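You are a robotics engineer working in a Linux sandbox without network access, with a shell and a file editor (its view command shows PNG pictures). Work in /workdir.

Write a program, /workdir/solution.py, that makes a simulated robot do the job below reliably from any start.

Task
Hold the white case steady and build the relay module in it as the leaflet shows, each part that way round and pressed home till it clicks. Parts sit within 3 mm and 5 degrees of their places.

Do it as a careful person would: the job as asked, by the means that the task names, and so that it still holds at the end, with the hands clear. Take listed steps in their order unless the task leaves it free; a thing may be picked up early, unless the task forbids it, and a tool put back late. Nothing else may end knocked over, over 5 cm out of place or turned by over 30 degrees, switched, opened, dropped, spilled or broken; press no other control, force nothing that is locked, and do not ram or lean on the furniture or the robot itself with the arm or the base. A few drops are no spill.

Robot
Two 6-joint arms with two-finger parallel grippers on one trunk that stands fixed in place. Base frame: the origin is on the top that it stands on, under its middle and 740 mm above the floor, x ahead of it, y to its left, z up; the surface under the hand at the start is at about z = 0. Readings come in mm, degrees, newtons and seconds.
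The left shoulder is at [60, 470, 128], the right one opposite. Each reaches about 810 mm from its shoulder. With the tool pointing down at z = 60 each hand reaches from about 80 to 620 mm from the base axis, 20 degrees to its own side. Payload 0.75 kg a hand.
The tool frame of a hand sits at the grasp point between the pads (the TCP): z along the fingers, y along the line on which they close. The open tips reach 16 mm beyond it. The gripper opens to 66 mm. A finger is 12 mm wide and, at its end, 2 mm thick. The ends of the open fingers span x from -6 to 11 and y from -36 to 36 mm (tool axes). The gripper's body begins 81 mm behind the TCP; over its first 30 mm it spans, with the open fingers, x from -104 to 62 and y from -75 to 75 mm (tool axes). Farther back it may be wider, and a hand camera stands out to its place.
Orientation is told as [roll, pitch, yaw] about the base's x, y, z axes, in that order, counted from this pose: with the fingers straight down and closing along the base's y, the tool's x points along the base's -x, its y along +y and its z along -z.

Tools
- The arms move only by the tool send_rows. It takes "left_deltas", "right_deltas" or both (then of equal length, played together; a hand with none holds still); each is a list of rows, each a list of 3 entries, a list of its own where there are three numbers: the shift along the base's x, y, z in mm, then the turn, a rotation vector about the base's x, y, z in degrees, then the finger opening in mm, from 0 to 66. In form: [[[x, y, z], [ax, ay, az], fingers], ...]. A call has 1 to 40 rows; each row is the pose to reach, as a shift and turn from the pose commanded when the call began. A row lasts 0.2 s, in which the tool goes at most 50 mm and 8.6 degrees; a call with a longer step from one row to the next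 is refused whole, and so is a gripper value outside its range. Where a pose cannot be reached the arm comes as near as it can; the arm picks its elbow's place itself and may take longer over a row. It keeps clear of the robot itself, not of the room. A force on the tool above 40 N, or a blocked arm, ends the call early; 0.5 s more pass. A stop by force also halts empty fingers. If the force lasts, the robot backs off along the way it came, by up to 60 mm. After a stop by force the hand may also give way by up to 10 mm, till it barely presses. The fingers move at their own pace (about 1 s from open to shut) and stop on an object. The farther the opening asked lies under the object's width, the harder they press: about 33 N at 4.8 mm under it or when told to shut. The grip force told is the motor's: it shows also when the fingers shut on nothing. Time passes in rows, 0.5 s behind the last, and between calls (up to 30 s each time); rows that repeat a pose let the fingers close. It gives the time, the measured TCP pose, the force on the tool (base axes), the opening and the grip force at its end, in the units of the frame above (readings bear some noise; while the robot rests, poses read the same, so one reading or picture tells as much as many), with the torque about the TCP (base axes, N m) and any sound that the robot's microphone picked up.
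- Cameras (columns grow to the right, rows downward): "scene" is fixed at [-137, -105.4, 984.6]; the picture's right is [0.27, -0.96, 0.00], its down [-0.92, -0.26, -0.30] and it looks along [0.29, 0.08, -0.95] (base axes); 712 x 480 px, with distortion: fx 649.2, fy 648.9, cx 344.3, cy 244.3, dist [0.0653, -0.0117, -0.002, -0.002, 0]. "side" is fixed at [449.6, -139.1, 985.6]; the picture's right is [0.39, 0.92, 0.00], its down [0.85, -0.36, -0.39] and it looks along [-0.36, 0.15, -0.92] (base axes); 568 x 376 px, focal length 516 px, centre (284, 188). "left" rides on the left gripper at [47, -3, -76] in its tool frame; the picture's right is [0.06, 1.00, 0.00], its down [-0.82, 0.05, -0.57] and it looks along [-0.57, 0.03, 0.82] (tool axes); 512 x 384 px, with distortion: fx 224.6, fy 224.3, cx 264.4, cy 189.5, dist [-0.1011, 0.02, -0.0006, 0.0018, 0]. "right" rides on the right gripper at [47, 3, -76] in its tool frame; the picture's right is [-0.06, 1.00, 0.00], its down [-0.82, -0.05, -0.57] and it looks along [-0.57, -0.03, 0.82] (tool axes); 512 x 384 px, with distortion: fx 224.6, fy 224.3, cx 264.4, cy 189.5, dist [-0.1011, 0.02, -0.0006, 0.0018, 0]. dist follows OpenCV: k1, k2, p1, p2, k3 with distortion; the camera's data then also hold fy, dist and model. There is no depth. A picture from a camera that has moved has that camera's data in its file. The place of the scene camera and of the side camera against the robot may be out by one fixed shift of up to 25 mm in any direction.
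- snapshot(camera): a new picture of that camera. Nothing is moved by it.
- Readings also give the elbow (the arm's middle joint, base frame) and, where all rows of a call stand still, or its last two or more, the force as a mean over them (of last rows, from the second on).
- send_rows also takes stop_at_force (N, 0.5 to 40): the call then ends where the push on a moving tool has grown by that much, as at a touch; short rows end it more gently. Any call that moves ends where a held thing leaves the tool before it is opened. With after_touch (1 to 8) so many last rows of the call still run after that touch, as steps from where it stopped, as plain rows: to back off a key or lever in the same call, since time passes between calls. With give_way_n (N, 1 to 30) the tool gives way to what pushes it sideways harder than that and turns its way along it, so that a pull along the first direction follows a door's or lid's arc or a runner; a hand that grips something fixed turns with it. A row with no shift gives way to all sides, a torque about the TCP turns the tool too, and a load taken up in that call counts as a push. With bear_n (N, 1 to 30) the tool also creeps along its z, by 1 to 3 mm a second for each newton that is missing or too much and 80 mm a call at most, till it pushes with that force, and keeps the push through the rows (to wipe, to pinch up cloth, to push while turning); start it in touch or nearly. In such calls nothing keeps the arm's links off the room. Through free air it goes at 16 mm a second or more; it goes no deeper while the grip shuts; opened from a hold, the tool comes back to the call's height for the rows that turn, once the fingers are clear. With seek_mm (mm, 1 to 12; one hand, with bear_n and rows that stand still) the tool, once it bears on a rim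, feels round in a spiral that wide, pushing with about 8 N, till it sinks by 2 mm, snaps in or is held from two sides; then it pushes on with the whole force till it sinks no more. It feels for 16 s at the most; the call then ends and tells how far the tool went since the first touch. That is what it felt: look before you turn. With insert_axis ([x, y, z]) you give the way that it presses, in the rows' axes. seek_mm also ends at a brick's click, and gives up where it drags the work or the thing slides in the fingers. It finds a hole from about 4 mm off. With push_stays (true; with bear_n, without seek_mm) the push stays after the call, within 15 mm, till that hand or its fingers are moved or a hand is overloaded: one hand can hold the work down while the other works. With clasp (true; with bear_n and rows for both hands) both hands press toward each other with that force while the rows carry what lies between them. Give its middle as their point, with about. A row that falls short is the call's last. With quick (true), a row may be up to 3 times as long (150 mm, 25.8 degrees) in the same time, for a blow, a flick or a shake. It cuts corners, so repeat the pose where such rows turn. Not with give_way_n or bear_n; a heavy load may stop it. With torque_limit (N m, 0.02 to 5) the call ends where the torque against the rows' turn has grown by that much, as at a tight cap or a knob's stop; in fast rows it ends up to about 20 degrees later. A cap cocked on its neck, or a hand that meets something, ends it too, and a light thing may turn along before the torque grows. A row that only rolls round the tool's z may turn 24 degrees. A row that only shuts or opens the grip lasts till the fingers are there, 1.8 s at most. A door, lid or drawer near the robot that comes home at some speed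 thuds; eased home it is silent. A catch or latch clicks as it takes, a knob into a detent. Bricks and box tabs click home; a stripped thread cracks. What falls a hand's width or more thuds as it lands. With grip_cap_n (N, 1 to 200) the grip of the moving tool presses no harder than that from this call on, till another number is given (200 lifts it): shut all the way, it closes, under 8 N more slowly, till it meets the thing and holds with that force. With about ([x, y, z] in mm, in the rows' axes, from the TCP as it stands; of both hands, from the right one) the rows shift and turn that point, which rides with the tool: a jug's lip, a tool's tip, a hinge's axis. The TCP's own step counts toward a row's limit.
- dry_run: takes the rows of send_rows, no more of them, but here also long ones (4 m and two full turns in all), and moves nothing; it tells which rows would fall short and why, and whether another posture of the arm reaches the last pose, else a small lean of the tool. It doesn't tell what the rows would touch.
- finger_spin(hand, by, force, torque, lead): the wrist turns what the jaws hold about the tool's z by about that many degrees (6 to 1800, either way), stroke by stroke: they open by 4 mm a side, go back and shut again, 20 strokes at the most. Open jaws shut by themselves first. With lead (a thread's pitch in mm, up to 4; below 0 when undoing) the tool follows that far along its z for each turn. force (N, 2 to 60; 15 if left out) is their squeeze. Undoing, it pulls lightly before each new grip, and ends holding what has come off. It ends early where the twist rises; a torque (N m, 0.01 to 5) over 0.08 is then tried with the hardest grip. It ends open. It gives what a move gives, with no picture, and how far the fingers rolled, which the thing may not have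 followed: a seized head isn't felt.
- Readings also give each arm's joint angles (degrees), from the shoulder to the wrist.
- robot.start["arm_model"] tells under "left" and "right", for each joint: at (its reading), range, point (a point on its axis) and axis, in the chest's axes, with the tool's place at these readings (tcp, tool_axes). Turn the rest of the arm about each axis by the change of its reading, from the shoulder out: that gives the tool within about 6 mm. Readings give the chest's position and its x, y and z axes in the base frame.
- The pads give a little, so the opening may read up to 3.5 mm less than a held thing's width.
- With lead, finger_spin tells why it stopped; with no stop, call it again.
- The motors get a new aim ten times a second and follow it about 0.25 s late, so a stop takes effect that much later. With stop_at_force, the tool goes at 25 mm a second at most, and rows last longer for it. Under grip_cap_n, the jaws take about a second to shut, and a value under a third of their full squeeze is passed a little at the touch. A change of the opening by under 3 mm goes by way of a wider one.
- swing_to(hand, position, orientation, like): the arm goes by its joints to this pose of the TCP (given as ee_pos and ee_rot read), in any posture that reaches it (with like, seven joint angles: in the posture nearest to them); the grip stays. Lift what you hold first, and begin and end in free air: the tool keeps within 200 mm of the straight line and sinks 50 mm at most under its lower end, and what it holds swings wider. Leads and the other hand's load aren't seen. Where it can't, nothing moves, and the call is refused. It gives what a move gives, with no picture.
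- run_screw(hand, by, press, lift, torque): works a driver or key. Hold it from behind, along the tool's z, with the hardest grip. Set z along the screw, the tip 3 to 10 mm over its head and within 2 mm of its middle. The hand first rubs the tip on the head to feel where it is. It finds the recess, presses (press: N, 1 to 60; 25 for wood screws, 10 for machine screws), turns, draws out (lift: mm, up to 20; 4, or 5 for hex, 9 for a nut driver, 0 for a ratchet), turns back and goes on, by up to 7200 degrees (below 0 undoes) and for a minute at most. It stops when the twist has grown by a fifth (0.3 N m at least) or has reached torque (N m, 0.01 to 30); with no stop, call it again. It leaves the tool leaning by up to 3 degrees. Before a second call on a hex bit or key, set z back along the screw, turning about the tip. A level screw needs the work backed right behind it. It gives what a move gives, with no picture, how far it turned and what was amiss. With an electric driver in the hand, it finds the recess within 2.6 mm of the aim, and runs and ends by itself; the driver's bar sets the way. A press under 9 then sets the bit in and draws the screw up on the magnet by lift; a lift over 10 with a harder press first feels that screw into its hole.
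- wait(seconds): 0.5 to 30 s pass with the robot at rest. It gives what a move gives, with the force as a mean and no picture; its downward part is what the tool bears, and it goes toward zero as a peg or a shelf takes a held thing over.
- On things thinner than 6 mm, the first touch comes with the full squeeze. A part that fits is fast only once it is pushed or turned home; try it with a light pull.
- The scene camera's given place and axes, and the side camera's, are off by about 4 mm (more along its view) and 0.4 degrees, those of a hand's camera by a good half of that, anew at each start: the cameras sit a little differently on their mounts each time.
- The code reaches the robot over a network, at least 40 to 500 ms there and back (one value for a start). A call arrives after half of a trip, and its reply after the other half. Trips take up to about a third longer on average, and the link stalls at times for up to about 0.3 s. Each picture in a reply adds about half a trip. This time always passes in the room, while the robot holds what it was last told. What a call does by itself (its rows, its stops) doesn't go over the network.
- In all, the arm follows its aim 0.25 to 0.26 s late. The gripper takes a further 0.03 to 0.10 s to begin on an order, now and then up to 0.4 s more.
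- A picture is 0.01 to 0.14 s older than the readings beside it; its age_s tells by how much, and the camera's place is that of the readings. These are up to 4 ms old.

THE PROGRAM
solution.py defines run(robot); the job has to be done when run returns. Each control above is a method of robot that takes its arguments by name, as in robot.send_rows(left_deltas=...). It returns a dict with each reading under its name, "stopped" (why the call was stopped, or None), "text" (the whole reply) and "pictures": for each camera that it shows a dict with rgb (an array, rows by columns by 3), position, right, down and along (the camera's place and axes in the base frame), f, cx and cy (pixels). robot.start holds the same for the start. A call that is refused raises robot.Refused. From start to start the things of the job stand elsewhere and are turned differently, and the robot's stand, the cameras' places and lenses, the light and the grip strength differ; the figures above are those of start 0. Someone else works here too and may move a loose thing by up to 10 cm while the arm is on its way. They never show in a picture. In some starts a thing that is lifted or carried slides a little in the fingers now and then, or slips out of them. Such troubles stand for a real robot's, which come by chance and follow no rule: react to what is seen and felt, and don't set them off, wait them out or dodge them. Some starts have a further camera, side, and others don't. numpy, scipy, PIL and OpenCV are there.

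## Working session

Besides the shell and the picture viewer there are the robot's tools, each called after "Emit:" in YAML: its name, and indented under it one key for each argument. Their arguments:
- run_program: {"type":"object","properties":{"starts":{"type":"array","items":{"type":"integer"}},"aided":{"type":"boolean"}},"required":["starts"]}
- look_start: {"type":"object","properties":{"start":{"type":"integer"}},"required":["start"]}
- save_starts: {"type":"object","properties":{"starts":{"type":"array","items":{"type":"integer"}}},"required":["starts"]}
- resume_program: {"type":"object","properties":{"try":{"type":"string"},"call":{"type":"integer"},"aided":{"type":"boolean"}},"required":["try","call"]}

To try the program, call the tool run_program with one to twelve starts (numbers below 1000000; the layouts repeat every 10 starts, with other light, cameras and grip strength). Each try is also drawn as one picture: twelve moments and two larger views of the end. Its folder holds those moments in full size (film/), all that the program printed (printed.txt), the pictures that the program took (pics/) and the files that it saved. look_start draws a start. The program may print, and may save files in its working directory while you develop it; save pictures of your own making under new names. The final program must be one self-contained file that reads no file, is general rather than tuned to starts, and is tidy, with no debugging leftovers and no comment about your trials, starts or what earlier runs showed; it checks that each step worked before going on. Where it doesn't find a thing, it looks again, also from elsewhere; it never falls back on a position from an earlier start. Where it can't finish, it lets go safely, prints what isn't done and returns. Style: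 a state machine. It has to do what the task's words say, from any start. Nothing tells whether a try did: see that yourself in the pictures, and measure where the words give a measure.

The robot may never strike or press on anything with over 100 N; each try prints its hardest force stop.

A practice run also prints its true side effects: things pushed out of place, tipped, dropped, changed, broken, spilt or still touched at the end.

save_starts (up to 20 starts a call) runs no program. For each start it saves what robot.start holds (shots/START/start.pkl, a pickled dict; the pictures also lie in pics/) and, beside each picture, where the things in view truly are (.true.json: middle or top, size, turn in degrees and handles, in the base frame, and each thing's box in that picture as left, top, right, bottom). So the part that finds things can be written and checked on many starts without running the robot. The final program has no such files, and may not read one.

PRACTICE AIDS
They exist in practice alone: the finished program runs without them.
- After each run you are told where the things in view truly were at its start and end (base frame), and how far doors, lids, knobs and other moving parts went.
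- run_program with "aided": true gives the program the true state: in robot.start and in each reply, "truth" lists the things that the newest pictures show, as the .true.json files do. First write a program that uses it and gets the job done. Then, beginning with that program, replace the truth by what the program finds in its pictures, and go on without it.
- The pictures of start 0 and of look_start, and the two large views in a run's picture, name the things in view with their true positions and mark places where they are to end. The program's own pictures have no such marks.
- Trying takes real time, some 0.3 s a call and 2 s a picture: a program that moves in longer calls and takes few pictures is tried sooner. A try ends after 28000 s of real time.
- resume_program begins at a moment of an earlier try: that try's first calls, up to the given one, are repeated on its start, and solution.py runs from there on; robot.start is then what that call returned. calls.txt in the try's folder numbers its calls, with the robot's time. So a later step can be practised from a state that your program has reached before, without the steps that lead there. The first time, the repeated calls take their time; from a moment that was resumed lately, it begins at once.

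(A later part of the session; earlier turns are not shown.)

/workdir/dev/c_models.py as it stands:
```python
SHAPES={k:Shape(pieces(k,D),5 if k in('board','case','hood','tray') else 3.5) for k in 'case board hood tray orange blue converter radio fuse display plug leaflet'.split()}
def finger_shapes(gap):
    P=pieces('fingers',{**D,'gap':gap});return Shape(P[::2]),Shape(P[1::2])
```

```bash
cd /workdir; ls; wc -l src/*.py; cat dev/mkexp.sh; cat dev/exp_head.py
```

```text
dev
old
pics
runs
shots
solution.py
src
start0
v
    78 src/a_geom.py
   107 src/b_solid.py
    92 src/c_models.py
   212 src/d_view.py
   138 src/d_wsearch.py
   235 src/e_kin.py
   252 src/f_arm.py
   147 src/g_things.py
   106 src/g_world.py
   288 src/h_job.py
   251 src/i_plan.py
   195 src/j_work.py
   227 src/k_job.py
  2328 total
cd /workdir; (echo "import sys"; cat src/[a-z]_*.py dev/exp_head.py "$@") > ${OUT:-solution.py}
import pickle,time,json,glob,traceback,io,os
np.set_printoptions(precision=1,suppress=True,linewidth=200)
class Rec:
    def __init__(s,r):s.r=r;s.start=r.start;s.log=[];s.Refused=r.Refused;s.notes=[];s.base=0;s.t0=time.time()
    def __getattr__(s,n):
        def f(**k):
            r=getattr(s.r,n)(**k);s.log.append((n,k,{**r,'pictures':{c:{**p,'rgb':cv2.imencode('.png',p['rgb'])[1]} for c,p in r.get('pictures',{}).items()}}))
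            if s.said() not in([],['taken']):print('  !',len(s.log),s.said())
            return r
        return f
    def said(s):return [x[:260] for x in s.log[-1][2]['text'].split('\n') if not x.startswith(('left_','right_','t:','chest','left j','right j','stops so','hardest'))]
    def save(s):
        pickle.dump((s.start,s.log),open('log.pkl','wb'));pickle.dump(s.notes,open('notes.pkl','wb'))
def truth_pose(t):return upright(t['centre'][0],t['centre'][1],t['foot_top_z'][0],t['yaw'])
REC=None
def _named():
    N={('shape',k):v for k,v in SHAPES.items()};N.update({('step',s.name):s for s in STEPS});N.update({('grip',k):v for k,v in GRIPS.items()});N.update({('grip',f'pin{k}x'):v for k,v in enumerate(LENGTHWISE)})
    N.update({('state',s.name):s for s in State});N.update({('class',k):v for k,v in globals().items() if isinstance(v,type) and v.__module__==Shape.__module__});N['robot',0]=REC;return N
class Pk(pickle.Pickler):
    def persistent_id(s,o):return s.ids.get(id(o))
class Unpk(pickle.Unpickler):
    def persistent_load(s,p):return _named()[tuple(p.split('|')) if p[-1]!='0' or p.startswith('step') else (p.split('|')[0],0)]
def checkpoint(job,tag):
    n=len(REC.log)+REC.base;keep=job.link.reply,job.trouble;job.link.reply=None
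    if job.trouble:job.trouble=(type(job.trouble).__name__,getattr(job.trouble,'thing',None))
    p=Pk(open(f'ck_{n}.pkl','wb'),4);p.ids={id(v):f'{k[0]}|{k[1]}' for k,v in _named().items()}
    if not os.path.exists(f'ck_{n}.done'):p.dump(job)
    job.link.reply,job.trouble=keep;print('CK',n,f'({len(REC.log)})',tag,f'{time.time()-REC.t0:.0f}s')
def restore(run,n):
    job=Unpk(open(glob.glob(f'/workdir/runs/{run}*/ck_{n}.pkl')[0],'rb')).load();REC.base=n;job.link.reply=REC.start
    if job.trouble:k,t=job.trouble;job.trouble=globals()[k](t or 'earlier')
    for k,v in vars(Job(REC)).items():vars(job).setdefault(k,v)
    if isinstance(job.done,list):
        job.done={n:next(t for t in job.things.values() if t.host is job.case and np.allclose(t.place,s.home)) for n,s in zip(job.done,STEPS)};job.step=STEPS[min(len(job.done),13)]
    for t in job.things.values():vars(t).setdefault('astray',False);vars(t).setdefault('floor',12. if t.kind=='board' else 0.)
    return job
_measure=Bench.measure
def measure(job,view,thing,level,guess=None):
    g=thing.pose(view.eye.arm) if guess is None else guess
    f=_measure(job,view,thing,level,guess);e=f.edges
    if VERBOSE>(guess is not None):print('   see',len(REC.log),thing.name,f'sup {f.support:.2f} n {f.count}',to_twist(inverse(g@shift(*thing.shape.middle))@f.seen@shift(*thing.shape.middle)).round(1),f'tilt {tilt_of(f.seen):.1f} z {f.seen[2,3]:.1f}')
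    call=max([i for i,x in enumerate(REC.log) if x[0]=='snapshot' and x[1]['camera']==view.eye.source],default=-1)
    if e is not None:REC.notes.append(dict(call=call,name=thing.name,kind=thing.kind,pose=f.pose,guess=inverse(view.pose)@g,held=isinstance(thing.host,Arm),cam=view.given,mount=view.eye.arm and view.eye.arm.mount,given_mount=view.eye.arm and view.eye.arm.given_mount,support=f.support,a=view.project(apply(f.pose,e.points-e.halves*.5)).astype('f2'),b=view.project(apply(f.pose,e.points+e.halves*.5)).astype('f2'),w=e.weight.astype('f2')))
    return f
Bench.measure=measure
_rate=Bench.rate
def rate(job,view,thing,guess):
    f=_rate(job,view,thing,guess)
    if VERBOSE:print(f'   rate {len(REC.log)} {view.eye.source} {thing.name} q {f.quality:.2f} sup {f.support:.2f} at',f.seen[:3,3].round(0),f'{yaw_of(f.seen):.0f} tilt {tilt_of(f.seen):.1f}')
    return f
Bench.rate=rate
_offset=Worker.offset
def offset(job,step,part):
    o=_offset(job,step,part)
    if VERBOSE:a=part.host;print(f'  offset {len(REC.log)} {o[0]:.1f}',o[1],o[2],'F',a.force,'case',job.case.pose(a)[:3,3],f'{yaw_of(job.case.pose(a)):.1f}',job.holder.force if job.hold else '')
    return o
Worker.offset=offset
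def desc(G):
    return f"y{yaw_of(G@FINGERS_DOWN):.0f}p{np.degrees(np.arcsin(G[:3,2]@(turn(z=yaw_of(G@FINGERS_DOWN))[:3,0])))*-1:.0f}" if G is not None else '-'
def _wrap(name):
    f=getattr(Job,name)
    def g(job):
        if name!='on_survey':checkpoint(job,name[3:].upper()+' '+(job.step.name if job.step else ''))
        if STOP(job):return State.END
        out=f(job)
        if name=='on_choose' and job.plan.take:P=job.plan;print(f'  plan {P.score:.0f} take {P.take.score:.0f} {P.take.thing.name} {desc(P.take.grasp)} hold {P.hold.score:.0f} {desc(P.hold.grasp)} x {P.hold.grip.middle}')
        if name in('on_find','on_finish','on_make_room'):report(job)
        return out
    setattr(Job,name,g)
for _n in [n for n in vars(Job) if n.startswith('on_')]:_wrap(_n)
STOP=lambda job:False
VERBOSE=1
def from_truth(job,T):
    n=0
    for t in T:
        k=t['name'].split()[-1]
        if k in('case','board','hood','leaflet'):job.things[k].place=truth_pose(t)
        if k=='display':job.tray.place=truth_pose(t)@shift(-67,30,-5)
        if k=='plug':job.plugs[n].place=truth_pose(t);n+=1
    job.things['rails'].place=job.things['board'].place@shift(z=-12)
def report(job):
    print(' chart',job.chart.errors[:12],job.chart.errors[24:],[(t.name,*[round(float(x)) for x in(*t.place[:2,3],yaw_of(t.place))]) for t in job.known() if t.host is None and t.kind!='rails'])
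class Tee:
    def __init__(s):s.f=open('trace.txt','w');s.o=sys.stdout
    def write(s,x):
        s.f.write(x);s.f.flush();s.line=getattr(s,'line','')+x
        if s.line.endswith('\n'):
            if not s.line.startswith((' ','CK')) or 'pop' in s.line or ('stopped' in s.line and 'seek' not in s.line and 'sank' not in s.line):s.o.write(s.line)
            s.line=''
    def flush(s):pass
def main(r):Job(r).run()
def run(robot):
    global REC
    REC=r=Rec(robot);sys.stdout=Tee()
    try:main(r)
    except Exception:print(traceback.format_exc(limit=-4).replace('\n','\n.'))
    finally:print(f'real {time.time()-r.t0:.0f}s cpu {time.process_time():.0f}s');sys.stdout=sys.stdout.o;r.save()
```

```bash
cd /workdir; cat src/a_geom.py src/b_solid.py src/c_models.py
```

```text
import itertools
from contextlib import contextmanager
from dataclasses import dataclass
from enum import Enum

import cv2
import numpy as np
from scipy.spatial import ConvexHull, cKDTree
from scipy.spatial.distance import cdist
from scipy.spatial.transform import Rotation

# ----------------------------------------------------------------------------
# Poses: 4 x 4 matrices in mm; angles in degrees.
# ----------------------------------------------------------------------------


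def shift(x=0.0, y=0.0, z=0.0):
    pose = np.eye(4)
    pose[:3, 3] = x, y, z
    return pose


def turn(x=0.0, y=0.0, z=0.0):
    pose = np.eye(4)
    pose[:3, :3] = cv2.Rodrigues(np.radians([float(x), float(y), float(z)]))[0]
    return pose


def inverse(pose):
    back = np.eye(4)
    back[:3, :3] = pose[:3, :3].T
    back[:3, 3] = -pose[:3, :3].T @ pose[:3, 3]
    return back


def apply(pose, points):
    return np.asarray(points, float) @ pose[:3, :3].T + pose[:3, 3]


def from_twist(twist):
    """The pose of a shift and a rotation vector, given as six numbers."""
    return shift(*twist[:3]) @ turn(*twist[3:])


def to_twist(pose):
    return np.r_[pose[:3, 3], Rotation.from_matrix(pose[:3, :3]).as_rotvec(degrees=True)]


def step_between(start, end):
    """Shift and turn from one pose to another, in the axes they are given in."""
    angles = Rotation.from_matrix(end[:3, :3] @ start[:3, :3].T).as_rotvec(degrees=True)
    return np.r_[end[:3, 3] - start[:3, 3], angles]


def stepped(pose, step):
    return shift(*(pose[:3, 3] + step[:3])) @ turn(*step[3:]) @ shift(*-pose[:3, 3]) @ pose


def yaw_of(pose):
    return np.degrees(np.arctan2(pose[1, 0], pose[0, 0]))


def tilt_of(pose):
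    return np.degrees(np.arccos(np.clip(pose[2, 2], -1, 1)))


def wrapped(angle):
    return (angle + 180) % 360 - 180


def upright(x, y, z, yaw):
    return shift(x, y, z) @ turn(z=yaw)


def norm(vector):
    return float(np.linalg.norm(vector))


# ----------------------------------------------------------------------------
# Solid models: convex pieces with a colour each, which rays can be cast at.
# ----------------------------------------------------------------------------

COLOURS = {
    'table': (122, 154, 178), 'white': (228, 228, 226), 'key': (222, 70, 56),
    'pcb': (44, 106, 62), 'header': (74, 160, 80), 'socket': (60, 58, 62),
    'hole': (30, 30, 32), 'fins': (215, 215, 220), 'hood': (184, 186, 192),
    'band': (44, 96, 186), 'ink': (55, 55, 58), 'tray': (62, 61, 66),
    'orange': (226, 122, 38), 'blue': (44, 86, 180), 'silver': (175, 176, 182),
    'red': (170, 40, 36), 'yellow': (216, 184, 40), 'label': (225, 225, 228),
    'gold': (200, 160, 70), 'black': (48, 47, 52), 'screen': (150, 178, 145),
    'plug': (74, 165, 84), 'screw': (150, 150, 150), 'finger': (30, 31, 33),
}
NAMES = list(COLOURS)
PALETTE = np.array([COLOURS[name] for name in NAMES], np.float32)
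SIDE_SHADE = 0.62
MAX_PLANES = 12


def prism(outline, z0, z1, colour):
    """A convex, counter-clockwise outline raised from z0 to z1."""
    outline = np.array(outline, float)
    after = np.roll(outline, -1, axis=0)
    normals = (after - outline)[:, ::-1] * [1, -1]
    normals /= np.linalg.norm(normals, axis=1, keepdims=True)
    planes = [[0, 0, 1, z1], [0, 0, -1, -z0]]
    planes += [[n[0], n[1], 0, n @ p] for n, p in zip(normals, outline)]
    edges = [[[*p, z1], [*q, z1]] for p, q in zip(outline, after)]
    if z1 - z0 > 0.5:
        edges += [[[*p, z0], [*q, z0]] for p, q in zip(outline, after)]
        edges += [[[*p, z0], [*p, z1]] for p in outline]
    return np.array(planes, float), np.array(edges, float), colour


def box(x0, x1, y0, y1, z0, z1, colour):
    (x0, x1), (y0, y1) = sorted((x0, x1)), sorted((y0, y1))
    return prism([(x0, y0), (x1, y0), (x1, y1), (x0, y1)], z0, z1, colour)


def patch(x0, x1, y0, y1, z, colour):
    return box(x0, x1, y0, y1, z, z + 0.05, colour)


def dot(x, y, radius, z, colour):
    angles = np.radians(np.arange(8) * 45 + 22.5)
    return prism(np.c_[x + radius * np.cos(angles), y + radius * np.sin(angles)], z, z + 0.05, colour)


def loft(first, second, colour):
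    """The convex body between two rings of as many corners."""
    first, second = np.array(first, float), np.array(second, float)
    planes = np.unique((ConvexHull(np.r_[first, second]).equations * [1, 1, 1, -1]).round(5), axis=0)
    edges = np.stack([np.r_[first, second, first],
                      np.r_[np.roll(first, 1, axis=0), np.roll(second, 1, axis=0), second]], axis=1)
    return planes, edges, colour


class Shape:
    """Convex pieces, with their edges cut into short lengths."""

    def __init__(self, pieces, spacing=5.0):
        self.planes = np.zeros((len(pieces), MAX_PLANES, 4), np.float32)
        self.planes[:, :, 3] = 1
        for k, (planes, _, _) in enumerate(pieces):
            self.planes[k, :len(planes)] = planes
        self.colours = np.array([NAMES.index(colour) for _, _, colour in pieces])
        self.edges = np.concatenate([edges for _, edges, _ in pieces])
        spans = self.edges[:, 1] - self.edges[:, 0]
        counts = np.maximum(1, np.round(np.linalg.norm(spans, axis=1) / spacing)).astype(int)
        self.edge_of = np.repeat(np.arange(len(counts)), counts)
        self.along = np.concatenate([(np.arange(n) + 0.5) / n for n in counts])
        self.points = self.edges[self.edge_of, 0] + spans[self.edge_of] * self.along[:, None]
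        self.halves = (spans / counts[:, None] / 2)[self.edge_of]
        corners = self.edges.reshape(-1, 3)
        self.low, self.high = corners.min(axis=0), corners.max(axis=0)
        self.middle = (self.low + self.high) / 2


def cast(bodies, origin, rays):
    """First hits of rays on (shape, pose) pairs: depth, colour number and normal."""
    depth = np.full(len(rays), np.inf, np.float32)
    colour = np.full(len(rays), NAMES.index('table'))
    normal = np.zeros((len(rays), 3), np.float32)
    for shape, pose in bodies:
        start = apply(inverse(pose), origin).astype(np.float32)
        local = (rays @ pose[:3, :3]).astype(np.float32) + np.float32(1e-9)
        low, high = (shape.low - 0.1 - start) / local, (shape.high + 0.1 - start) / local
        near = np.flatnonzero(np.minimum(low, high).max(axis=1) < np.maximum(low, high).min(axis=1))
        if not len(near):
            continue
        planes = shape.planes.transpose(1, 0, 2)
        slope = planes[:, :, :3] @ local[near].T + np.float32(1e-12)
        reach = (planes[:, :, 3] - planes[:, :, :3] @ start)[:, :, None] / slope
        entries = np.where(slope < 0, reach, -np.inf)
        enter, leave = entries.max(axis=0), np.where(slope > 0, reach, np.inf).min(axis=0)
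        enter = np.where((enter < leave) & (enter > 0), enter, np.inf)
        piece, index = enter.argmin(axis=0), np.arange(len(near))
        closer = enter[piece, index] < depth[near]
        piece, index = piece[closer], index[closer]
        face = entries[:, piece, index].argmax(axis=0)
        depth[near[index]] = enter[piece, index]
        colour[near[index]] = shape.colours[piece]
        normal[near[index]] = shape.planes[piece, face, :3] @ pose[:3, :3].T
    return depth, colour, normal


# ----------------------------------------------------------------------------
# The models. A thing's x is along the case, away from the red corner; its y
# points to the back; its z is up from its underside.
# ----------------------------------------------------------------------------


def slab(half_x, half_y, z0, z1, colour):
    return box(-half_x, half_x, -half_y, half_y, z0, z1, colour)


def pocketed(x0, x1, half_y, z0, z1, floor, pockets, colour):
    """A block with pockets, each given by its middle's x, its half width and its half length."""
    pieces = []
    for x, width, length in pockets:
        pieces += [box(x0, x - width, -half_y, half_y, z0, z1, colour),
                   box(x - width, x + width, -length, length, 0.1, floor, colour)]
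        pieces += [box(x - width, x + width, side * length, side * half_y, z0, z1, colour) for side in SIDES]
        x0 = x + width
    return pieces + [box(x0, x1, -half_y, half_y, z0, z1, colour)]


def case_pieces():
    pieces = [slab(77, 42.5, 0, 2.5, 'white'), slab(70.2, 2.8, 2.5, 7.4, 'white'),
              prism([(-77, 42.5), (-77, 31.6), (-66.1, 42.5)], 2.5, 14, 'key')]
    for side in SIDES:
        pieces += [box(-80, 80, side * 42.5, side * 46, 0, 14, 'white'),
                   box(side * 77, side * 80, -42.5, 42.5, 0, 14, 'white'),
                   box(side * 80, side * 102, -12, 12, 0, 14, 'white'), dot(side * 91, 0, 2.9, 14, 'hole'),
                   box(-77.4, 77.4, side * 37.2, side * 42.5, 2.5, 7.4, 'white')]
    return pieces


def board_pieces():
    pieces = [prism([(-76.5, -42.5), (76.5, -42.5), (76.5, 42.5), (-64.5, 42.5), (-76.5, 30.5)], 0, 1.6, 'pcb')]
    pieces += pocketed(-72.2, -1.7, 16, 1.6, 10.2, 1.7, [(x, 4.5, 10.8) for x in (-63, -46, -29, -12)], 'socket')
    pieces += pocketed(16.4, 71, 18, 1.6, 10.2, 1.7, [(27, 5.5, 13), (46, 2.6, 14.1), (63, 3.4, 8.1)], 'socket')
    pieces += [box(3.85, 7.95, -20, 20, 1.6, 31.7, 'fins')]
    pieces += [box(-1.05, 12.85, y - 0.6, y + 0.6, 1.6, 31.7, 'fins') for y in np.linspace(-19.4, 19.4, 8)]
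    for x, side in itertools.product((-36, 36), SIDES):
        back, mouth = side * 34, side * 42.5
        pieces += [box(x - 12.9, x + 12.9, side * 28.6, back, 1.6, 20.5, 'header')]
        pieces += [box(x - 12.9, x + 12.9, back, mouth, *heights, 'header') for heights in ((1.6, 11.4), (18, 20.5))]
        pieces += [box(x + way * 10.2, x + way * 12.9, back, mouth, 11.4, 18, 'header') for way in SIDES]
    return pieces


def hood_pieces():
    return (pocketed(-76.3, 76.3, 27.8, 0, 48, 40, [(36.1, 16.4, 9.7)], 'hood')
            + [patch(-71.8, -55.9, -27.7, 27.7, 48, 'band')]
            + [patch(-46, -10, y - 0.95, y + 0.95, 48, 'ink') for y in range(0, 24, 4)])


def module_pieces(body, foot, colour):
    """A part that stands on a black foot."""
    return [slab(body[0], body[1], 7, body[2], colour), slab(*foot, 0, 7, 'black')]


def plug_pieces():
    poles = np.linspace(-7.7, 7.7, 4)
    return ([box(-11, 11, -12.9, 4.8, 0, 12.8, 'plug'), box(-9.6, 9.6, 4.8, 12.9, 3, 9.8, 'plug')]
            + [dot(x, -6.3, 1.9, 12.8, 'screw') for x in poles]
            + [box(x - 1.6, x + 1.6, -12.95, -12.9, 3.5, 8, 'hole') for x in poles])


def finger_shapes(gap):
    """Both fingers' blades, and their roots, in the tool's frame."""
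    tip = [(8.4, 0, 15.8), (-1.8, 0, 16.2), (-1.8, 0.9, 16.2), (8.4, 0.9, 15.8)]
    heel = [(21, 4, -52), (-25.4, 6.3, -52), (-15, 31.6, -52), (21.6, 31.6, -52)]
    root = [(-25, -50), (18, -40), (27, -48), (29, -60), (20, -80), (-25, -80)]
    inner, outer = ([(x, y, z) for x, z in root] for y in (6, 45))
    return [Shape([loft(*(np.add(rings, [0, gap / 2, 0]) * [1, side, 1]), 'finger') for side in SIDES])
            for rings in ([tip, heel], [inner, outer])]


SIDES = (-1, 1)
SHEET = np.array([(-210, -96, 0), (210, -96, 0), (210, 45, 265), (-210, 45, 265)])
SHAPES = {
    'case': Shape(case_pieces()),
    'board': Shape(board_pieces()),
    'hood': Shape(hood_pieces()),
    'tray': Shape([slab(100, 55, 0, 12, 'tray')]),
    'leaflet': Shape([loft(SHEET, SHEET + [0, 2, 0], 'white')], 3.5),
    'orange': Shape(module_pieces((6.25, 14.4, 31.5), (4.1, 10.4), 'orange'), 3.5),
    'blue': Shape(module_pieces((6.25, 14.4, 31.5), (4.1, 10.4), 'blue'), 3.5),
    'fuse': Shape(module_pieces((6, 11, 27.5), (3.2, 7.6), 'yellow'), 3.5),
    'converter': Shape(module_pieces((7.9, 15.9, 28.5), (5.5, 13), 'silver') + [patch(-6, 6, -14, 14, 28.5, 'label')], 3.5),
    'radio': Shape(module_pieces((5.9, 15.8, 31.5), (2.2, 13.5), 'red')
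                   + [patch(-5.6, 5.6, -14.9, 4.8, 31.5, 'label'), dot(0, 10.3, 3, 32, 'gold')], 3.5),
    'display': Shape(module_pieces((25.4, 18.7, 19), (16, 9.5), 'black') + [patch(-21, 21, -3, 15, 19, 'screen')]
                     + [dot(x, -10.8, 3.5, 19.5, 'label') for x in (-14, 0, 14)], 3.5),
    'plug': Shape(plug_pieces(), 3.5),
}
```

```bash
cd /workdir; cat src/d_view.py src/d_wsearch.py
```

```text
# ----------------------------------------------------------------------------
# Seeing: fitting a model's edges to a picture gives its pose in the camera.
# ----------------------------------------------------------------------------


class View:
    """One picture with its lens. All model poses in it are in the camera's frame."""

    def __init__(self, picture):
        self.rgb = np.asarray(picture['rgb'], np.float32)
        self.smooth = cv2.GaussianBlur(self.rgb, (0, 0), 0.7)
        self.size = np.array(self.rgb.shape[1::-1])
        self.focal = np.array([picture['f'], picture.get('fy', picture['f'])])
        self.centre = np.array([picture['cx'], picture['cy']]) - PIXEL_ORIGIN
        self.dist = np.array(picture.get('dist', np.zeros(5)), float)
        axes = np.array([picture['right'], picture['down'], picture['along']], float).T
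        self.given = shift(*picture['position'])
        self.given[:3, :3] = Rotation.from_matrix(axes).as_matrix()
        self.eye, self.fingers, self.colours = None, [], None

    @property
    def pose(self):
        return self.eye.pose() if self.eye else self.given

    def project(self, points):
        depth = np.maximum(points[..., 2], 1.0)
        x, y = points[..., 0] / depth, points[..., 1] / depth
        k1, k2, p1, p2, k3 = self.dist[:5]
        r2 = np.minimum(x * x + y * y, 4.0)
        gain = 1 + r2 * (k1 + r2 * (k2 + r2 * k3))
        u = x * gain + 2 * p1 * x * y + p2 * (r2 + 2 * x * x)
        v = y * gain + 2 * p2 * x * y + p1 * (r2 + 2 * y * y)
        return np.stack([u, v], axis=-1) * self.focal + self.centre

    def inside(self, pixels, margin=2):
        return ((pixels > margin) & (pixels < self.size - 1 - margin)).all(axis=-1)

    def sample(self, pixels):
        flat = pixels.reshape(len(pixels), -1, 2).astype(np.float32)
        found = cv2.remap(self.smooth, flat[..., 0], flat[..., 1], cv2.INTER_LINEAR,
                          borderMode=cv2.BORDER_REPLICATE)
        return found.reshape(*pixels.shape[:-1], 3)


def unit(vectors):
    return vectors / np.maximum(np.linalg.norm(vectors, axis=-1, keepdims=True), 1e-9)


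def crowding(middles, spans):
    """How many of the lengths lie on top of each one in the picture, itself included."""
    ways, apart = unit(spans), middles - middles[:, None]
    along = np.abs((apart * ways[:, None]).sum(axis=2))
    across = np.abs(apart[..., 0] * ways[:, 1:] - apart[..., 1] * ways[:, :1])
    overlap = np.clip(1 - along / np.linalg.norm(spans, axis=1), 0, 1)
    return (overlap * np.exp(-0.5 * (across / CROWD) ** 2) * (np.abs(ways @ ways.T) > 0.97)).sum(axis=1)


CROWD = 1.5


class Edges:
    """The lengths of edge that a group of bodies should show, and the contrast across each."""

    def __init__(self, view, group, pose, others, up):
        bodies = [(shape, pose @ place) for shape, place in group] + list(others)
        points = np.concatenate([apply(place, shape.points) for shape, place in group])
        halves = np.concatenate([shape.halves @ place[:3, :3].T for shape, place in group])
        seen, half = apply(pose, points), halves @ pose[:3, :3].T
        span = view.project(seen + half) - view.project(seen - half)
        keep = np.flatnonzero(view.inside(view.project(seen), 4) & (seen[:, 2] > 20)
                              & (np.linalg.norm(span, axis=1) > 1.5))
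        distance = np.linalg.norm(seen[keep], axis=1)
        keep = keep[cast(bodies + view.fingers, np.zeros(3), unit(seen[keep]))[0] > distance - 0.6]
        rays, across = unit(seen[keep]), unit(np.cross(seen[keep], half[keep]))
        rays = np.r_[rays + across * 1.3 / view.focal[0], rays - across * 1.3 / view.focal[0]]
        depth, colour, normal = cast(bodies + view.fingers, np.zeros(3), rays)
        level = np.where(normal.any(axis=1), np.abs(normal @ up), 1.0)
        shade = np.log(PALETTE[colour] * (SIDE_SHADE + (1 - SIDE_SHADE) * level)[:, None] + 15)
        n = len(keep)
        contrast = shade[:n] - shade[n:]
        same = colour[:n] == colour[n:]
        height = (rays * normal).sum(axis=1) * np.minimum(depth, 1e4)
        flat = same & ((normal[:n] * normal[n:]).sum(axis=1) > 0.9) & (np.abs(height[:n] - height[n:]) < 2)
        own = NAMES.index('finger') in group[0][0].colours
        at_finger = (colour[:n] == NAMES.index('finger')) | (colour[n:] == NAMES.index('finger'))
        good = ~flat & (~same if own else ~at_finger)
        self.index = keep[good]
        self.points, self.halves = points[self.index], halves[self.index]
        self.across = across[good] @ pose[:3, :3]
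        shiny = colour == NAMES.index('silver')
        self.contrast, self.same = contrast[good], (same | shiny[:n] | shiny[n:])[good]
        self.length = np.linalg.norm(span[self.index], axis=1)
        self.worth = (np.clip(self.length / 8, 0.3, 1) * np.where(self.same, 0.5, 1)
                      / crowding(view.project(seen[self.index]), span[self.index]))

    def measure(self, view, pose, reach):
        """Samples the picture across each length: how much each offset looks like that edge."""
        seen, half = apply(pose, self.points), self.halves @ pose[:3, :3].T
        self.pixels = view.project(seen)
        span = (view.project(seen + half) - view.project(seen - half)) / 2
        self.normals = unit(span)[:, ::-1] * [1, -1]
        towards = view.project(seen + 0.1 * self.across @ pose[:3, :3].T) - self.pixels
        self.normals *= np.sign((towards * self.normals).sum(axis=1))[:, None]
        offsets, taps = np.arange(-reach - 2, reach + 3), np.linspace(-0.75, 0.75, 5)
        grid = (self.pixels[:, None, None] + self.normals[:, None, None] * offsets[:, None, None]
                + span[:, None, None] * taps[:, None])
        profile = view.sample(grid).mean(axis=2)
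        rise = profile[:, 2:] - profile[:, :-2]
        relative = rise / ((profile[:, 2:] + profile[:, :-2]) / 2 + 25)
        brightness = self.contrast.mean(axis=1)
        hue = self.contrast - brightness[:, None]
        sure = np.where(self.same, 0.0, np.clip(np.abs(brightness) / 0.5, 0, 1))
        light = relative.mean(axis=2) * np.where(brightness < 0, -1, 1)[:, None]
        wrong_way = np.where(self.same, 0.7, 0.6 - 1.1 * sure)[:, None]
        tint = (relative * unit(hue)[:, None]).sum(axis=2)
        tinted = np.clip(np.linalg.norm(hue, axis=1) / 0.3, 0, 1)[:, None]
        response = (np.where(light > 0, light, -light * wrong_way) * (1 - 0.6 * tinted * (1 - sure[:, None]))
                    + 1.5 * tinted * tint)
        peak = (response[:, 1:-1] > response[:, :-2]) & (response[:, 1:-1] >= response[:, 2:])
        self.strength = np.clip((response[:, 1:-1] - 0.02) / 0.12, 0, 1)
        self.strength *= view.inside(grid[:, 2:-2, 2], 1)
        rival = cv2.dilate(response.astype(np.float32), np.ones((1, 9), np.uint8))[:, 1:-1]
        self.peaks = self.strength * peak * np.clip(response[:, 1:-1] / np.maximum(rival, 1e-6), 0, 1)
        steep = np.linalg.norm(rise, axis=2)
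        self.spots = offsets[2:-2] + summit(response)
        near = np.abs(summit(steep, 1.5))
        self.spots = np.where(near < 1.3, offsets[2:-2] + summit(steep, 1.5), self.spots)
        self.reach = reach

    def offsets(self, view, pose):
        return ((view.project(apply(pose, self.points)) - self.pixels) * self.normals).sum(axis=1)

    def slopes(self, view, pose, pivot):
        """Change of each offset with a twist of the group about a frame of its own."""
        base = self.offsets(view, pose)
        nudged = [pose @ pivot @ from_twist(0.01 * axis) @ inverse(pivot) for axis in np.eye(6)]
        return base, np.stack([self.offsets(view, p) - base for p in nudged], axis=1) / 0.01

    def match(self, offsets, blur):
        """For each length, the residual to the edges found near it, and a weight."""
        gaps = self.spots - offsets[:, None]
        odds = self.peaks * np.exp(-0.5 * (gaps / blur) ** 2)
        total = odds.sum(axis=1)
        return (odds * gaps).sum(axis=1) / (total + 1e-9), total / (total + 0.25)


def summit(values, limit=0.5):
    """Sub-sample place of the top of a parabola through each three neighbours."""
    bend = 2 * values[:, 1:-1] - values[:, :-2] - values[:, 2:]
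    place = 0.5 * (values[:, 2:] - values[:, :-2]) / np.maximum(bend, 1e-6)
    return np.where(bend > 0, np.clip(place, -limit, limit), limit)


class Fit:
    def __init__(self, pose, support=0.0, count=0, spread=None, edges=None):
        self.pose, self.support, self.count, self.edges = pose, support, count, edges
        self.spread = np.full(6, np.inf) if spread is None else spread


def fit(view, group, guess, doubt, others=(), pivot=None, up=None, reach=10):
    """Refines the pose of a rigid group of bodies in the camera's frame.

    doubt: how far off the guess may be (mm and degrees, in the pivot's axes).
    """
    pivot = shift(*group[0][0].middle) if pivot is None else pivot
    up = guess[:3, 2] if up is None else up
    doubt, twist = np.array(doubt, float), np.zeros(6)

    def posed(values):
        return guess @ pivot @ from_twist(values) @ inverse(pivot)

    rounds = ((reach, (2.5, 1.8, 1.4)), (5, (1.4, 1.1, 0.9)), (3, (0.9, 0.8, 0.8)))
    for number, (span, blurs) in enumerate(rounds):
        if number < 2:
            edges = Edges(view, group, posed(twist), others, up)
            if len(edges.points) < 8:
                return Fit(guess)
            worth = edges.worth
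        edges.measure(view, posed(twist), span)
        if number == 0 and reach > 4:
            twist = best_start(edges, edges.slopes(view, guess, pivot)[1], doubt, worth)
        for blur in blurs:
            offsets, slopes = edges.slopes(view, posed(twist), pivot)
            residual, weight = edges.match(offsets, blur)
            weighted = slopes.T * (weight * worth / EDGE_NOISE ** 2)
            information = weighted @ slopes + np.diag(doubt ** -2.0)
            twist = twist + np.linalg.solve(information, weighted @ residual - twist / doubt ** 2)
    edges.residual, edges.weight = edges.match(edges.offsets(view, posed(twist)), 0.8)
    support = float((edges.weight * worth).sum() / worth.sum() / 0.8)
    spread = np.sqrt(np.diag(np.linalg.inv(information)))
    return Fit(posed(twist), support, len(worth), spread, edges)


def best_start(edges, slopes, doubt, worth):
    """The twist that lays most edges on the picture's, by sampling ever nearer the best ones."""
    random = np.random.default_rng(0)
    rows = np.arange(len(worth))[:, None]
    field = np.pad(edges.peaks, ((0, 0), (1, 1))).astype(np.float32)
    best, scale = np.zeros((1, 6)), 1.0
    for count, width in ((2500, 1.6), (900, 1.3), (500, 1.0)):
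        trials = np.r_[best, best[random.integers(len(best), size=count)]
                       + random.normal(size=(count, 6)) * doubt * scale]
        soft = np.minimum(cv2.GaussianBlur(field, (9, 1), width) * 2.5 * width, 1) * worth[:, None]
        soft[:, [0, -1]] = 0
        columns = np.clip(np.rint(slopes @ trials.T).astype(int) + edges.reach + 1, 0, field.shape[1] - 1)
        score = soft[rows, columns].sum(axis=0) / worth.sum() - 0.004 * ((trials / doubt) ** 2).sum(axis=1)
        best, scale = trials[np.argsort(-score)[:12]], scale * 0.35
    return best[0]


PIXEL_ORIGIN = 0.0
EDGE_NOISE = 1.0
# ----------------------------------------------------------------------------
# Searching: a model's colours are tried all over the table.
# ----------------------------------------------------------------------------

FAMILIES = (('table',), ('white', 'fins', 'hood', 'silver', 'label', 'screen'), ('socket', 'tray', 'black'),
            ('pcb', 'header', 'plug'), ('band', 'blue'), ('key', 'red'), ('orange',), ('yellow',))
FAMILY = np.array([next((k for k, names in enumerate(FAMILIES) if name in names), -1) for name in NAMES])


def soft(value, limit, width):
    return 0.5 + 0.5 * np.tanh((value - limit) / width)


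class Colours:
    """How much each pixel of a view looks like each family of colours."""

    def __init__(self, view, covers, balls):
        self.view = view
        logs = np.log(cv2.GaussianBlur(view.rgb, (0, 0), 0.8) + 8)
        red, green = logs[..., 0] - logs[..., 2], logs[..., 1] - logs[..., 2]
        table = (red > -0.7) & (red < -0.14) & (green > -0.33) & (green < -0.02) & (logs[..., 2] > 4.4)
        if table.mean() > 0.02:
            logs += np.log(PALETTE[0] + 8) - np.median(logs[table], axis=0)
        light = logs.mean(axis=2) - np.log(PALETTE[0] + 8).mean()
        warmth, verdure = logs[..., 0] - logs[..., 2], logs[..., 1] - logs[..., ::2].mean(axis=2)
        warm, blue = soft(warmth, 0.3, 0.15), soft(-warmth, 0.68, 0.14)
        green = soft(verdure, 0.2, 0.07) * (1 - warm)
        plain = (1 - warm) * (1 - blue) * (1 - green)
        dark, lit, cool = soft(-light, 0.45, 0.15), soft(light, -0.9, 0.15), soft(-warmth, 0.235, 0.05)
        yellow, red = soft(verdure / np.maximum(warmth, 0.3), 0.26, 0.08), soft(-verdure, 0.09, 0.06)
        bluish = soft(-warmth, 0.235 + 0.25 * np.clip(light, -0.4, 0), 0.05)
        self.maps = np.stack([plain * lit * bluish, plain * lit * (1 - cool), plain * dark, green, blue,
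                              warm * red, warm * (1 - red) * (1 - yellow), warm * yellow], axis=2)
        self.maps[..., 5] = cv2.dilate(self.maps[..., 5], np.ones((5, 5), np.uint8))
        glare = cv2.dilate(soft(view.smooth.min(axis=2), 240, 8), np.ones((5, 5), np.uint8))
        self.maps = np.maximum(self.maps, 0.5 * glare[..., None])
        self.maps[self.covered(view.fingers + covers, balls)] = -1

    def covered(self, bodies, balls):
        view = self.view
        columns, rows = np.meshgrid(*[np.arange(2, side, 4.0) for side in view.size])
        pixels = (np.c_[columns.ravel(), rows.ravel()] - view.centre) / view.focal
        flat = cv2.undistortPoints(pixels[:, None], np.eye(3), view.dist)[:, 0]
        hit = np.isfinite(cast(bodies, np.zeros(3), unit(np.c_[flat, np.ones(len(flat))]))[0])
        hit = cv2.dilate(hit.reshape(rows.shape).astype(np.uint8), np.ones((3, 3), np.uint8))
        hidden = cv2.resize(hit, tuple(view.size), interpolation=cv2.INTER_NEAREST)
        for centre, ball in zip(apply(inverse(view.pose), balls[:, :3]), balls):
            if centre[2] > max(60, 0.6 * norm(centre[:2])):
                radius = int((ball[3] + 8) * view.focal[0] / centre[2])
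                cv2.circle(hidden, tuple(int(value) for value in view.project(centre)), radius, 1, -1)
        hidden = hidden > 0
        hidden[[0, -1]] = hidden[:, [0, -1]] = True
        return hidden

    def scores(self, pattern, pose, shifts=np.zeros((1, 3)), doubt=0.07):
        """How well a pattern matches, for each shift of a pose in the camera's frame; doubt counts for what is hidden."""
        points, family, parts, shares = pattern
        spots = self.view.project(apply(pose, points) + shifts[:, None])
        spots = np.clip(spots + 0.5, 0, self.view.size - 1).astype(np.int32)
        values = self.maps[spots[..., 1], spots[..., 0], family]
        in_sight = (values >= 0).astype(np.float32) @ parts
        matches, weights = np.maximum(values, 0) @ parts / (in_sight + 1e-6), in_sight * shares
        share = weights.sum(axis=1)
        return np.exp(((np.log(matches + 0.04) * weights).sum(axis=1) - 0.07 - (doubt - 0.07) * (1 - share)) / (share + 0.06))


def pattern_of(group, eye, floor, count):
    """Points of a group, and of the table round its foot, as seen from eye.

    They fall into parts by colour and by side, and every part has to match.
    """
    outline = np.concatenate([apply(place, shape.points) for shape, place in group])
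    feet = eye[:2] + (outline[:, :2] - eye[:2]) * (eye[2] - floor) / np.maximum(eye[2] - outline[:, 2:], 60)
    low, high = np.maximum(feet.min(axis=0), -240), np.minimum(feet.max(axis=0), 240)
    spacing = np.sqrt(np.prod(np.maximum(high - low, 10)) / (8 * count))
    rim = int(np.clip(9 / spacing, 2, 9))
    xs, ys = np.meshgrid(*[np.arange(a - rim * spacing, b + rim * spacing, spacing) for a, b in zip(low, high)])
    ground = np.c_[xs.ravel(), ys.ravel(), np.full(xs.size, floor)]
    rays = unit(ground - eye)
    depth, colour, _ = cast(group, eye, rays)
    hit = np.isfinite(depth)
    points = np.where(hit[:, None], eye + rays * np.minimum(depth, 1e5)[:, None], ground)
    near = cv2.dilate(hit.reshape(xs.shape).astype(np.uint8), np.ones((2 * rim + 1,) * 2, np.uint8)).ravel() > 0
    near &= cKDTree(outline[outline[:, 2] < floor + 16]).query(points)[0] < np.where(hit, 80, 45)
    family, part = FAMILY[colour], 4 * FAMILY[colour]
    near &= family >= 0
    for large in np.flatnonzero(np.bincount(family[near], minlength=1) > 0.15 * near.sum()):
        own = points[near & (family == large), :2]
        x, y = ((points[:, :2] - own.mean(axis=0)) / (own.std(axis=0) + 1)).T
        part += (family == large) * (2 * (x > y) + (x > -y))
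    kinds = np.unique(part[near])
    members = [np.flatnonzero(near & (part == kind)) for kind in kinds]
    roots = np.sqrt(np.bincount(family[near]))
    shares = np.maximum(roots / roots.sum(), np.minimum(0.05 * roots, 0.13))[kinds // 4] / np.bincount(kinds // 4)[kinds // 4]
    shares /= shares.sum()
    random = np.random.default_rng(2)
    picks = [random.permutation(chosen)[:int(np.ceil(count * share))] for chosen, share in zip(members, shares)]
    parts = np.repeat(np.eye(len(picks), dtype=np.float32), [len(chosen) for chosen in picks], axis=0)
    picks = np.concatenate(picks)
    return points[picks], family[picks], parts / parts.sum(axis=0), shares


def grid_of(middle, reach, spacing):
    ticks = [np.arange(-(side // spacing), side // spacing + 1) * spacing for side in np.broadcast_to(reach, 2)]
    return np.array([[middle[0] + x, middle[1] + y, 0] for x in ticks[0] for y in ticks[1]])


def candidates(colours, group, base, middle, reach, yaws, count):
    """Likely poses of a group that lies like base, anywhere within reach of the middle."""
    view, camera, eye = colours.view, inverse(colours.view.pose), colours.view.pose[:3, 3]
    size = norm(group[0][0].high[:2] - group[0][0].low[:2])
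    spacing = np.clip(size / 14, 4, 12)
    group = [(shape, base @ place) for shape, place in group]

    def seen_at(spot, yaw, points):
        return pattern_of(group, apply(inverse(upright(*spot, yaw)), eye), 0, points)

    def swept(pattern, spots, yaw):
        return colours.scores(pattern, camera @ turn(z=yaw), spots @ camera[:3, :3].T, 0.6 if size < 80 else 0.07)

    spots = grid_of(middle, reach, spacing)
    spots = spots[view.inside(view.project(apply(camera, spots)), -60)]
    if not len(spots):
        return []
    scores = np.array([swept(seen_at(spots.mean(axis=0), yaw, 80), spots, yaw) for yaw in yaws])
    found = []
    for _ in range(count):
        row, column = np.unravel_index(scores.argmax(), scores.shape)
        spot, yaw = spots[column], yaws[row]
        scores[:, np.linalg.norm(spots - spot, axis=1) < max(size / 3, 18)] = 0
        for fineness in (2, 5):
            pattern, near = seen_at(spot, yaw, 240), grid_of(spot, 4.1 * spacing / fineness, spacing / fineness)
            turns = yaw + np.arange(-3, 4) * 8 / fineness
            local = np.array([swept(pattern, near, turned) for turned in turns])
            row, column = np.unravel_index(local.argmax(), local.shape)
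            spot, yaw = near[column], turns[row]
        found.append((float(local.max()), upright(*spot, yaw) @ base))
    return sorted(found, key=lambda pair: -pair[0])
```

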